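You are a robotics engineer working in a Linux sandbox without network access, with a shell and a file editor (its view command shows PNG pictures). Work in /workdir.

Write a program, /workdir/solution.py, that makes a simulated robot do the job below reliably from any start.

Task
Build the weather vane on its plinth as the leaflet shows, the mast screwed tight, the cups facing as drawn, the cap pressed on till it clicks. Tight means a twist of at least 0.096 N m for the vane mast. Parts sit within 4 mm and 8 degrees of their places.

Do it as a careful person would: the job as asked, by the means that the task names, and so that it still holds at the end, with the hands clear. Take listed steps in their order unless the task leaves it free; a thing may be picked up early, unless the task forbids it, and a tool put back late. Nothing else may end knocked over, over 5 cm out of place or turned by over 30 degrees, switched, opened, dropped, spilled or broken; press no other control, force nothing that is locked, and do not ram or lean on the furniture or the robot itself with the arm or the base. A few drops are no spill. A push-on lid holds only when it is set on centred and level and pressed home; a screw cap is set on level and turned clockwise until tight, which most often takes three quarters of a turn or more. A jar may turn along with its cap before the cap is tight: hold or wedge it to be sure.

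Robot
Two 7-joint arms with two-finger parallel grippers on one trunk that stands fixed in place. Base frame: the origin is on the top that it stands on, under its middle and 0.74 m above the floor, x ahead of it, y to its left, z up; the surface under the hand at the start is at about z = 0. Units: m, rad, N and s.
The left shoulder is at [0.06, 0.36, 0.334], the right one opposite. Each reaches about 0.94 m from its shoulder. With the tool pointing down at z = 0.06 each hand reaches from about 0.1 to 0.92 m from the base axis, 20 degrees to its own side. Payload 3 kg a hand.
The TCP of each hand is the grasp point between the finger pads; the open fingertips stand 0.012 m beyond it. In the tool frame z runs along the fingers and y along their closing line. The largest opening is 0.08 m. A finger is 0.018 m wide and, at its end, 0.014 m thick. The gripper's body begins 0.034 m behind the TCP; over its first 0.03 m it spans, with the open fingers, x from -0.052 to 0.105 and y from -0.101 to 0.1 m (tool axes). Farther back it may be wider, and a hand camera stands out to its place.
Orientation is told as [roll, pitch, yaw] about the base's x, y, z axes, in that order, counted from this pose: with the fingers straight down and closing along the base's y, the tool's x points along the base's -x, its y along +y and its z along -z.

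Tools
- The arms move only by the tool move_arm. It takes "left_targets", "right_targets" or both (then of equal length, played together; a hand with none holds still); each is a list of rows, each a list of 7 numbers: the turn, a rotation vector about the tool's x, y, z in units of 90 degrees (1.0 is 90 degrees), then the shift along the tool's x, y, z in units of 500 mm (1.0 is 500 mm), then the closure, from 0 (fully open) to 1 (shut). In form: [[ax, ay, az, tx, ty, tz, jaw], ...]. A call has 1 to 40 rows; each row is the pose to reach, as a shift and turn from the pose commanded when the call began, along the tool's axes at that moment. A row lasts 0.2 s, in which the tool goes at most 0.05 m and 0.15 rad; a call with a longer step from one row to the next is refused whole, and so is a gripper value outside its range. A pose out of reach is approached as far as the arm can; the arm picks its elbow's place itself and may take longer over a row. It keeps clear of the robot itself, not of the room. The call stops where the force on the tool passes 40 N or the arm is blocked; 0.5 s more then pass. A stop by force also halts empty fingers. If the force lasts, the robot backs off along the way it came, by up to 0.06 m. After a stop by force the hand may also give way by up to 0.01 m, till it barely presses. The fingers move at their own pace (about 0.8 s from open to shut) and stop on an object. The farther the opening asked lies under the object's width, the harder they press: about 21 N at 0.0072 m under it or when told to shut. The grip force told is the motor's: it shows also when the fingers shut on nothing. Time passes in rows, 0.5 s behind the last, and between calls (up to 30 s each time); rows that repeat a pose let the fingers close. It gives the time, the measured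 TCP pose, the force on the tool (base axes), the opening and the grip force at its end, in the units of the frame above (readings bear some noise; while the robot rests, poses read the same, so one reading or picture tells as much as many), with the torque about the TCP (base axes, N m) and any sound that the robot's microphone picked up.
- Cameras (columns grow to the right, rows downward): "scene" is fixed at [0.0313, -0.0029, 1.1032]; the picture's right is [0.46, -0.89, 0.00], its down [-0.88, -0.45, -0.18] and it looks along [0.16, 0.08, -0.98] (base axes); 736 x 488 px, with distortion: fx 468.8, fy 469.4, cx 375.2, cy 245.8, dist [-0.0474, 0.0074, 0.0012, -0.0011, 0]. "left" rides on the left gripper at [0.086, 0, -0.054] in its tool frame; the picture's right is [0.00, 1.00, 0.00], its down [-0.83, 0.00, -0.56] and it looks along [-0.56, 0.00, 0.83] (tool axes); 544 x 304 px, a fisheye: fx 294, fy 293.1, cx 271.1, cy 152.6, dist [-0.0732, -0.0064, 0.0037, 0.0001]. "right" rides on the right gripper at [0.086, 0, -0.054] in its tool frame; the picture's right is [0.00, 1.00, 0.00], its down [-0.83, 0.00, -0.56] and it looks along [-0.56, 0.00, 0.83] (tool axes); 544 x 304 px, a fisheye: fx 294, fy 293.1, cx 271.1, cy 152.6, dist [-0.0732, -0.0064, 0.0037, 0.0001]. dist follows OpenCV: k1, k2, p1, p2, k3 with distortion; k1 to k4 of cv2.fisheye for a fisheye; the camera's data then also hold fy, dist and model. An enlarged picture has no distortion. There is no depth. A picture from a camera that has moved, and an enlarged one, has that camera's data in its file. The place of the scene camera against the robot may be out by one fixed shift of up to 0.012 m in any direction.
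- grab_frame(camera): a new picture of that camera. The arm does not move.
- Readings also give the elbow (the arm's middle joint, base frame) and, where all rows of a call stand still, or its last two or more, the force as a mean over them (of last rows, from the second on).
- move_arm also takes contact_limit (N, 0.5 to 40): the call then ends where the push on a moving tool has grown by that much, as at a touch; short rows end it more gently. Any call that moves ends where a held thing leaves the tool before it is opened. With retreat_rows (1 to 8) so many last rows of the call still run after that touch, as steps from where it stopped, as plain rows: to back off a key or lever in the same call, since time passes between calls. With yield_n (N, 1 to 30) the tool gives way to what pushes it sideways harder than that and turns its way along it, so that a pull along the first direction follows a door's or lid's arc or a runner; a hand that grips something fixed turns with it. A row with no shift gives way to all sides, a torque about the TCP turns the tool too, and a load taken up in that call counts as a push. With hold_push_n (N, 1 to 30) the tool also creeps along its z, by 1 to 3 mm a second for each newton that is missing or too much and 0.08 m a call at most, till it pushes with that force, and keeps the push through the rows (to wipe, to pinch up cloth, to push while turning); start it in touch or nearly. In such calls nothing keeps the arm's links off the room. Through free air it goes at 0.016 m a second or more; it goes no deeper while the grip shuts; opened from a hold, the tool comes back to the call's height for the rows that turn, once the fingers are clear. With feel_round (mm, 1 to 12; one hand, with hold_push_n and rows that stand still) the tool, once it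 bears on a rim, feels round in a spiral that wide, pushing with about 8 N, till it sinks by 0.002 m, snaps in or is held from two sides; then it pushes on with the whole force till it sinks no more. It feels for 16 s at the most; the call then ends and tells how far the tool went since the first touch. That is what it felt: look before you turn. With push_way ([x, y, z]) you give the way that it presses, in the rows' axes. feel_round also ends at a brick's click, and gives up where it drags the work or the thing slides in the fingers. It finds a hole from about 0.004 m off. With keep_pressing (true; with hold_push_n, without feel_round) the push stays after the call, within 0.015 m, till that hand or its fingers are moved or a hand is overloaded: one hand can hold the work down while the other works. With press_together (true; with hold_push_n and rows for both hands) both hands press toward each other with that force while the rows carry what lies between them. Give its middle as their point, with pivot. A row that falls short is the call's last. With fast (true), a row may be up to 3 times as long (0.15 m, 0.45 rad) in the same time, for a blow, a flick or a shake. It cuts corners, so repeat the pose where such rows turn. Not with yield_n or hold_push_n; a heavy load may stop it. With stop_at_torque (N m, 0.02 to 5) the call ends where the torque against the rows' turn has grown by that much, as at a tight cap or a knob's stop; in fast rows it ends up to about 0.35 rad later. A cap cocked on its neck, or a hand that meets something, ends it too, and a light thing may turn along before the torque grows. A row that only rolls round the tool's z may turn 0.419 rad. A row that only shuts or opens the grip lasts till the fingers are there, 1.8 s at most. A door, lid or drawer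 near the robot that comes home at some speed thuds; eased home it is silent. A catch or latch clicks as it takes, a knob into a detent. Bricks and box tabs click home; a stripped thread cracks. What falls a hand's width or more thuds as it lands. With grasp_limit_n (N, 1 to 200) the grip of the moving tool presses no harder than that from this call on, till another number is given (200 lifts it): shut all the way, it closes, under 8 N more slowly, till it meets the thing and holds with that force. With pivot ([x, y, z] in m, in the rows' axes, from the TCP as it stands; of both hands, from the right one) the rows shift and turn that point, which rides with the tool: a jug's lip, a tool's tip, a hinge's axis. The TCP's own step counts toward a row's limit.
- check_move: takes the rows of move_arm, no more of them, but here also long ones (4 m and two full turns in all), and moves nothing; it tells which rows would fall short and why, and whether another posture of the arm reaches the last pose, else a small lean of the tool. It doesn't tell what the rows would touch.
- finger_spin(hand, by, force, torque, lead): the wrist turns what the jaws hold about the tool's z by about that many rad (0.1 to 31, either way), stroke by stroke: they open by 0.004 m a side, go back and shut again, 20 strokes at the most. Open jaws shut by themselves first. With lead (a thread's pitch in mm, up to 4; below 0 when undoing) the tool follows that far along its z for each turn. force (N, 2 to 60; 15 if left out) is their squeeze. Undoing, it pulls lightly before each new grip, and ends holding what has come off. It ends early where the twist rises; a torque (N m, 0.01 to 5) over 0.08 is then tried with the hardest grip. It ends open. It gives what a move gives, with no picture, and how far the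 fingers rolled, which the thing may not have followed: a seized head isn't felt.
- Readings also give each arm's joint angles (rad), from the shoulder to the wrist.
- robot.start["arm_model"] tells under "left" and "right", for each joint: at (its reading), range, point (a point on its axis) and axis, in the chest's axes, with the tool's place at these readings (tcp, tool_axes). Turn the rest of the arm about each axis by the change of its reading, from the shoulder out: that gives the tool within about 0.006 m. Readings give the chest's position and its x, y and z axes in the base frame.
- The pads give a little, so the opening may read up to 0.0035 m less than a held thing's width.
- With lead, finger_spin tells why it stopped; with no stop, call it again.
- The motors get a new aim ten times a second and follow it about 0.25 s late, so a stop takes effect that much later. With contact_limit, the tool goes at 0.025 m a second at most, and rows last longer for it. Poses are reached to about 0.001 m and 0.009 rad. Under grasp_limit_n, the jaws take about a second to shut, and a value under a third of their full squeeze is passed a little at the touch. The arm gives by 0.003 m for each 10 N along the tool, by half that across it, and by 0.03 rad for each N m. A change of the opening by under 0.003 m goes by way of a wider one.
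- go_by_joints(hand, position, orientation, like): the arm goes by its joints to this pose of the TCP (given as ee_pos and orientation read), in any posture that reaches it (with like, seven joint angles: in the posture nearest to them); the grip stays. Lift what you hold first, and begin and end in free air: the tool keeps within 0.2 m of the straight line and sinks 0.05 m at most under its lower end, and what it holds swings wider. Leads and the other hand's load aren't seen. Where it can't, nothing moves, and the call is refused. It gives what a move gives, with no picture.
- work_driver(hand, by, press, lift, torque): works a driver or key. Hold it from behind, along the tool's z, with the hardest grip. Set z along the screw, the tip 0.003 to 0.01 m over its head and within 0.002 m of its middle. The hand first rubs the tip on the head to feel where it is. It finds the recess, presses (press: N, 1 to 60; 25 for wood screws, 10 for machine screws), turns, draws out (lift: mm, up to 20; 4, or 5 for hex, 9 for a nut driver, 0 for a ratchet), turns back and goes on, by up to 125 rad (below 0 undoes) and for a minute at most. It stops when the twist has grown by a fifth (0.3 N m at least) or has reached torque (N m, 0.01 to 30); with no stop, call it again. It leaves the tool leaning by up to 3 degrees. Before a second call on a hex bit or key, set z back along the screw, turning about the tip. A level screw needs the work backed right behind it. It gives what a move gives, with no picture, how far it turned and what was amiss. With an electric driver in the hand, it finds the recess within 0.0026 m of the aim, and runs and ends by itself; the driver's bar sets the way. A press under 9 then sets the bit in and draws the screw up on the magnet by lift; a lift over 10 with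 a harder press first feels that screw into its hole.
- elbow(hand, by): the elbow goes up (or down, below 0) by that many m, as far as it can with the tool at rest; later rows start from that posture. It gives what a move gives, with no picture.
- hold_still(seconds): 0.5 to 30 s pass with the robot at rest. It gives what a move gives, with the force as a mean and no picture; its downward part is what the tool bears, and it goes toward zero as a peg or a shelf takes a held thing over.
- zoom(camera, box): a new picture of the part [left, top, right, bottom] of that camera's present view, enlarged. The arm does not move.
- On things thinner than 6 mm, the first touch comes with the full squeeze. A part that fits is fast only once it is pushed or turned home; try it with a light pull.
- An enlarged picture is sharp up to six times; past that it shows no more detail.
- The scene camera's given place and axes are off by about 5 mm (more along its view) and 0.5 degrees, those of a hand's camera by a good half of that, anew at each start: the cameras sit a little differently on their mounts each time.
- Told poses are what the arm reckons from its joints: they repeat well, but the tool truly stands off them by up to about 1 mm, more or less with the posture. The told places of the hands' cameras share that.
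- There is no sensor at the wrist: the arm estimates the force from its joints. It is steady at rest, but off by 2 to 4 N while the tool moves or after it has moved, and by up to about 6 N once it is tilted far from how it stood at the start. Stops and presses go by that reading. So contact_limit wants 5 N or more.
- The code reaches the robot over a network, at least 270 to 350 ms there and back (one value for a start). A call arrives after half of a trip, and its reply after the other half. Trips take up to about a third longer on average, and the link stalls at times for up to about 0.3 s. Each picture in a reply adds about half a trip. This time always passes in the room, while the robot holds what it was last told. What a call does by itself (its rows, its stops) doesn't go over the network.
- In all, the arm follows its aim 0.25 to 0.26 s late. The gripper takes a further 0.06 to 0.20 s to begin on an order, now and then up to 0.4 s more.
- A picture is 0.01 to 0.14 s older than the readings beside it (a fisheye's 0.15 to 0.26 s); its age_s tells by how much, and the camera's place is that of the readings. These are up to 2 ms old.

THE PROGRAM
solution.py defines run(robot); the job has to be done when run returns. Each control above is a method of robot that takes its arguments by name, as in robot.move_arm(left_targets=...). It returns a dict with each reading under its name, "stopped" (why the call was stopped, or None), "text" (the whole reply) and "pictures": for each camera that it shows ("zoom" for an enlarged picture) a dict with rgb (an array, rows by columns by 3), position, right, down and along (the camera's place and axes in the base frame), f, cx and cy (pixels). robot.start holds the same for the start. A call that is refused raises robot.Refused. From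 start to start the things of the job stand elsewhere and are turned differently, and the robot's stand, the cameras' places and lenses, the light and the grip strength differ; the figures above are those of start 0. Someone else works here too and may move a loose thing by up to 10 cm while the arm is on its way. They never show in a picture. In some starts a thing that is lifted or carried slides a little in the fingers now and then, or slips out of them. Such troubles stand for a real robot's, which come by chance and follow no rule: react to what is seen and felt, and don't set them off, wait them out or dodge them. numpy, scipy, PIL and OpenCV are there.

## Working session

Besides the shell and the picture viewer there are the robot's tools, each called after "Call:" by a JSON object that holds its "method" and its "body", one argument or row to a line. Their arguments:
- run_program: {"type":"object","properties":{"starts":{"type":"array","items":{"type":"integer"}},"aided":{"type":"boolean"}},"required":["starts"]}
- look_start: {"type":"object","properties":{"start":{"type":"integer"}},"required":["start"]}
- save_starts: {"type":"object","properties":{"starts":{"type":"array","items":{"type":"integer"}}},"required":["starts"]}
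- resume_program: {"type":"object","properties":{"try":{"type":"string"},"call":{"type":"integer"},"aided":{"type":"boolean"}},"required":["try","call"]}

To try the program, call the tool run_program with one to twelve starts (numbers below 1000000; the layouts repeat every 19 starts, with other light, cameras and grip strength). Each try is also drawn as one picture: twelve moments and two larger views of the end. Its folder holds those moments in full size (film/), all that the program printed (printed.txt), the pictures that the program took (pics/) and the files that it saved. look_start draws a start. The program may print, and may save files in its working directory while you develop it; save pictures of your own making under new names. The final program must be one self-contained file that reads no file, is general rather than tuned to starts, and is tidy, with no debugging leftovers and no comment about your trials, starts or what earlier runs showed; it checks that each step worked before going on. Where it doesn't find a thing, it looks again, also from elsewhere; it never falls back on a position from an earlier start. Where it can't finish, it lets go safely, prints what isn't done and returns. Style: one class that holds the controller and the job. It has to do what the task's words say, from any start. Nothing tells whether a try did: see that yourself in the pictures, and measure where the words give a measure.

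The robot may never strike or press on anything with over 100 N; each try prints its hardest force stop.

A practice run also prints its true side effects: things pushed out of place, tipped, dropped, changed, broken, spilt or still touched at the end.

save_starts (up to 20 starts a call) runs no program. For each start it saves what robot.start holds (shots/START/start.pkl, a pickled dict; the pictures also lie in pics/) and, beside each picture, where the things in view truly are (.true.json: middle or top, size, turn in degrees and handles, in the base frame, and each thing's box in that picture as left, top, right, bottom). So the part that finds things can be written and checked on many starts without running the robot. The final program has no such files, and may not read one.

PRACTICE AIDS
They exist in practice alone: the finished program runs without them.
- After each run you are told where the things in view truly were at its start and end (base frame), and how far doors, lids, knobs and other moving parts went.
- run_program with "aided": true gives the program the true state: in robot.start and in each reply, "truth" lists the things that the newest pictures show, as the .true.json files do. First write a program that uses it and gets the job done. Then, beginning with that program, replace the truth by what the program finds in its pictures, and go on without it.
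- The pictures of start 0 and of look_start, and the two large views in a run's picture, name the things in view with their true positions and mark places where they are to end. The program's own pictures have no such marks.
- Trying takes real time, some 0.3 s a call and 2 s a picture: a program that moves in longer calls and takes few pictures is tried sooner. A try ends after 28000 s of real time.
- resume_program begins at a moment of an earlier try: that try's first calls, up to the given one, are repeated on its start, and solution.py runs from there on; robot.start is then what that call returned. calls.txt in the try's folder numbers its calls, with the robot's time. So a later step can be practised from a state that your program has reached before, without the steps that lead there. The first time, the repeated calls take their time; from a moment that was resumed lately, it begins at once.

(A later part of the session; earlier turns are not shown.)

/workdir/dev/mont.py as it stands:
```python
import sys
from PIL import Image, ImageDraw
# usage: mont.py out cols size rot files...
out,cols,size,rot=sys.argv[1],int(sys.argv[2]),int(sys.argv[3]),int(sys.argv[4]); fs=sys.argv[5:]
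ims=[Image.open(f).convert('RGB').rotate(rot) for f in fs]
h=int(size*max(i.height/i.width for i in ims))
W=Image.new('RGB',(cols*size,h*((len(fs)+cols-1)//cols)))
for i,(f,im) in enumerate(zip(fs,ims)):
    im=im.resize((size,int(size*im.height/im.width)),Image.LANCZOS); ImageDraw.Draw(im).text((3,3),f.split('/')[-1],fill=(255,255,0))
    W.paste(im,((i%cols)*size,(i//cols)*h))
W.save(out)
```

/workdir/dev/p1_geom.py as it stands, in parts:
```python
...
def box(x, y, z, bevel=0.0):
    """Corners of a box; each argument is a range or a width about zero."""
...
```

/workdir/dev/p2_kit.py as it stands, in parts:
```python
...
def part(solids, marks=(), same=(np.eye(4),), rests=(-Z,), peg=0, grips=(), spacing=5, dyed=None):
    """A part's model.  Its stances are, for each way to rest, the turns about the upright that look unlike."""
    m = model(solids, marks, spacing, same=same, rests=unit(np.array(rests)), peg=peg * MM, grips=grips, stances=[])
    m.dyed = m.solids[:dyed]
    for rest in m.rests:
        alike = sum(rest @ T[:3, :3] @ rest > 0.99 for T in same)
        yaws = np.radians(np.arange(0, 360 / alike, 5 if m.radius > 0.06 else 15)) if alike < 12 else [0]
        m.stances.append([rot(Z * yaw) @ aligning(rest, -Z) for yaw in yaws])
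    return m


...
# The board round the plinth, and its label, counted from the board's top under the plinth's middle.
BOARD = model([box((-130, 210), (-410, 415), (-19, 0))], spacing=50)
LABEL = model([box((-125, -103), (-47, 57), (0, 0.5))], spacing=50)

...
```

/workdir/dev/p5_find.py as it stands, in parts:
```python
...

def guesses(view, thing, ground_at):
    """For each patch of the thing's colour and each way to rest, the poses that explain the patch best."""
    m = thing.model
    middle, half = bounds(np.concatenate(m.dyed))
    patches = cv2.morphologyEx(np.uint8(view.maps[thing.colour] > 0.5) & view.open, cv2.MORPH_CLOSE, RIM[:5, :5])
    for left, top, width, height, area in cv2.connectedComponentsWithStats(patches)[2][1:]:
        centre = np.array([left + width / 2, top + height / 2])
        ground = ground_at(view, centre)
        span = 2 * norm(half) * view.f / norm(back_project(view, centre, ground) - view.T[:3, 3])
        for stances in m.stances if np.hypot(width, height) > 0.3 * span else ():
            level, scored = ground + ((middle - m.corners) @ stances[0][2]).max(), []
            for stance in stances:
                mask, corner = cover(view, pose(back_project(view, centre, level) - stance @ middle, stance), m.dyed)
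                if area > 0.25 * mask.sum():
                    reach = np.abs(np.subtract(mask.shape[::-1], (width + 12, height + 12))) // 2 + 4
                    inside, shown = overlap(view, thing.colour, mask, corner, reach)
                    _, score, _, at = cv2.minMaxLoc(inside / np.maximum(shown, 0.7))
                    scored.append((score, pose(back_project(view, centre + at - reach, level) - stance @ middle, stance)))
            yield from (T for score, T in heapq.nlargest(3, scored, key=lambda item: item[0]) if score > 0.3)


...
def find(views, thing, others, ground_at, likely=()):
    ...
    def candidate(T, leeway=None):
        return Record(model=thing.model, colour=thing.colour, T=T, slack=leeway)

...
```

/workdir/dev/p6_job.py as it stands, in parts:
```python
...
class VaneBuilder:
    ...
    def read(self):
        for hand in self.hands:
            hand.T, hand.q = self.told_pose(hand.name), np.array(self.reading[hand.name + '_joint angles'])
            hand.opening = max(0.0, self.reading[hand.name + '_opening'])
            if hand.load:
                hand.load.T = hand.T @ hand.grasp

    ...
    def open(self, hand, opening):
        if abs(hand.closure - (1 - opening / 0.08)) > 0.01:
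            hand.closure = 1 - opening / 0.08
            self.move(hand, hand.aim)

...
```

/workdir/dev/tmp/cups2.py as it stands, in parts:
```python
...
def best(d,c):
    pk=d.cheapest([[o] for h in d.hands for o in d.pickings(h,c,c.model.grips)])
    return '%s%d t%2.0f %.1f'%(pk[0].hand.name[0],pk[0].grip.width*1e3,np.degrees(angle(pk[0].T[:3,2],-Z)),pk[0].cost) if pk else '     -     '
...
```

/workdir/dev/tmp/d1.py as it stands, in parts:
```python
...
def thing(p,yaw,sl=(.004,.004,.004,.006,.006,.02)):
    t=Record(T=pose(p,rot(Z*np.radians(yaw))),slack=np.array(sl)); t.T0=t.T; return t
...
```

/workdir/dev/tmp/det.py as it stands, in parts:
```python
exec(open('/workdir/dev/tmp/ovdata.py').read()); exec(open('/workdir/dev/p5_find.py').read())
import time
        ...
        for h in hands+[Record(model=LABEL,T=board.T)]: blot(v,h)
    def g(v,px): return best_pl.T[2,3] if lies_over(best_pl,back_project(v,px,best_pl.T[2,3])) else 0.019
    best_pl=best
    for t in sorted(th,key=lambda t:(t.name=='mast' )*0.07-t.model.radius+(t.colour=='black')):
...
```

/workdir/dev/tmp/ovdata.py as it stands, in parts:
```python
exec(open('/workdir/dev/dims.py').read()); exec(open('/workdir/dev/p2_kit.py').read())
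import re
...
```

View /tmp/det5.png

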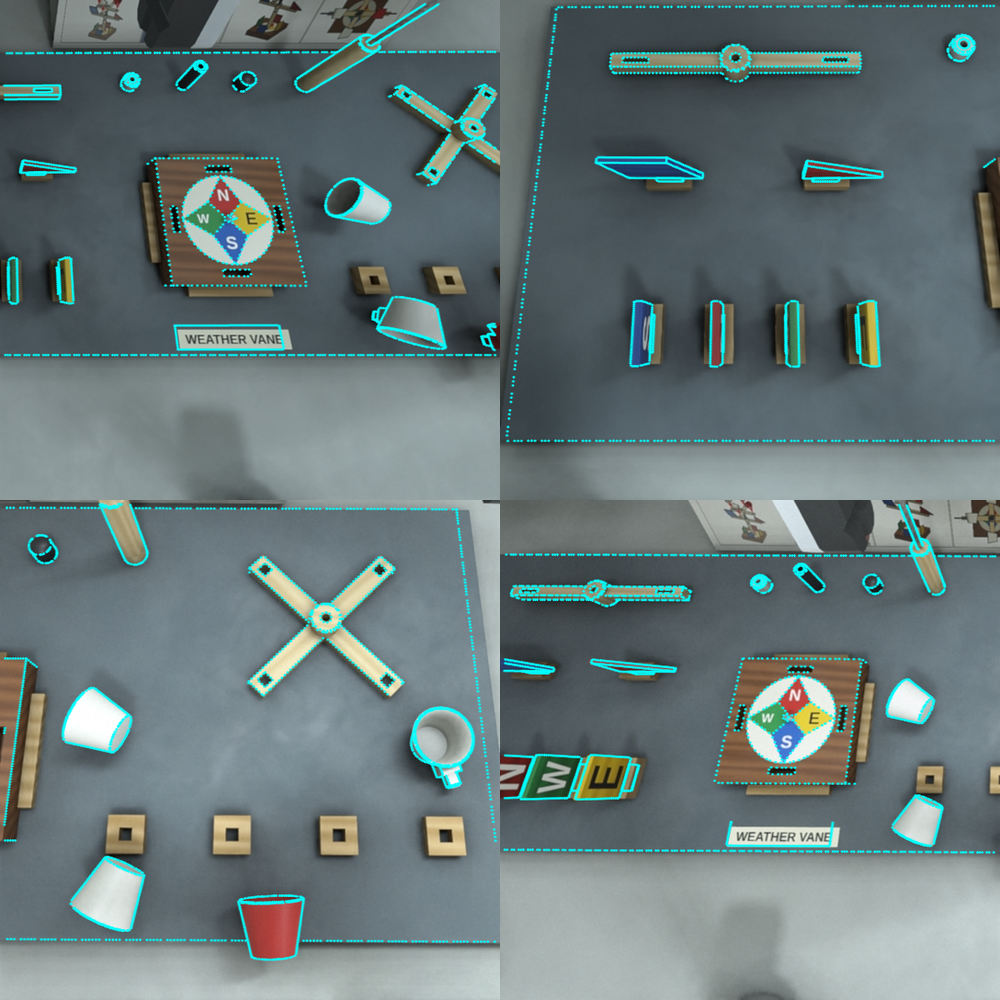

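```bash
cd /workdir; python3 - <<'E'
p='/workdir/dev/p5_find.py'; s=open(p).read()
s=s.replace('''def guesses(view, thing, ground_at):''','''def showing(m, turn):
    """The model of what shows of a resting part: if it stands, its peg may be in a holder."""
    return m.body if turn[2, 2] > 0.9 else m


def guesses(view, thing, ground_at):''')
s=s.replace('''            level, scored = ground + ((middle - m.corners) @ stances[0][2]).max(), []
''','''            level, scored = ground + ((middle - m.corners) @ stances[0][2]).max(), []
            solids = showing(m, stances[0]).dyed
''').replace("stance @ middle, stance), m.dyed)","stance @ middle, stance), solids)")
s=s.replace("return Record(model=thing.model, colour=thing.colour, T=T, slack=leeway)","return Record(model=showing(thing.model, T), colour=thing.colour, T=T, slack=leeway)")
s=s.replace("    return best\nTRIED","    best.model = thing.model\n    return best\nTRIED")
open(p,'w').write(s)
p='/workdir/dev/p2_kit.py'; s=open(p).read()
s=s.replace("    m.dyed = m.solids[:dyed]\n","    m.dyed, m.body = m.solids[:dyed], part(solids[:-1]) if peg else m\n")
s=s.replace("box((-130, 210), (-410, 415), (-19, 0))","box((-132, 210), (-418, 418), (-19, 0))").replace("box((-125, -103), (-47, 57), (0, 0.5))","box((-126, -104), 112, (0, 0.5))")
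open(p,'w').write(s)
E
time (OMP_NUM_THREADS=1 python3 dev/tmp/det.py 4 0 >/tmp/o1 & OMP_NUM_THREADS=1 python3 dev/tmp/det.py 1 15 > /tmp/o2; wait); cat /tmp/o1 /tmp/o2
```

```text
4 plinth 0.52 [-0.8 -0.7  0.4] 0.0 1.6
  cup   white   0.53 m0.98 [-1.  1.  5.] 76deg tilt 74/69 far 0.00 near 0.49 t4.5
  spacerblack   0.48 m0.70 [-1.  0. -0.] 0deg tilt 0/0 far 0.27 near 0.23 t2.5
0 plinth 0.46 [-0.6 -1.   0.8] 0.0 1.9
1 plinth 0.5 [ 1.3  0.3 -0.3] -0.1 2.3
15 plinth 0.52 [-0.1  0.5  0.7] -0.0 1.6
  cap   black   0.61 m0.86 [1. 1. 0.] 0deg tilt 0/0 far 0.29 near 0.56 t1.8
real	1m46.777s
user	3m24.886s
sys	0m0.447s
```

```bash
cd /workdir; python3 dev/mont.py /tmp/a.png 3 400 180 runs/007_start1/right_ov[01].png runs/007_start1/left_ov1.png; grep -A12 cup shots/1/pics/000_scene.true.json | tr -d ' \n' | sed 's/"name"/\n/g' | grep cup | cut -c1-130
```

```text
:"windcup","centre":[0.307,-0.207,0.047],"size":[0.042,0.033,0.055],"yaw":-7.0,"tilt":0,"foot_top_z":[0.019,0.074],"box":[386,209,
:"windcup","centre":[0.207,-0.313,0.047],"size":[0.042,0.033,0.055],"yaw":176.0,"tilt":0,"foot_top_z":[0.019,0.074],"box":[447,206
:"windcup","centre":[0.396,-0.246,0.047],"size":[0.042,0.033,0.055],"yaw":154.0,"tilt":0,"foot_top_z":[0.019,0.074],"box":[367,183
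:"windcup","centre":[0.195,-0.479,0.047],"size":[0.042,0.033,0.055],"yaw":-62.0,"tilt":0,"foot_top_z":[0.019,0.074],"box":[493,167
```

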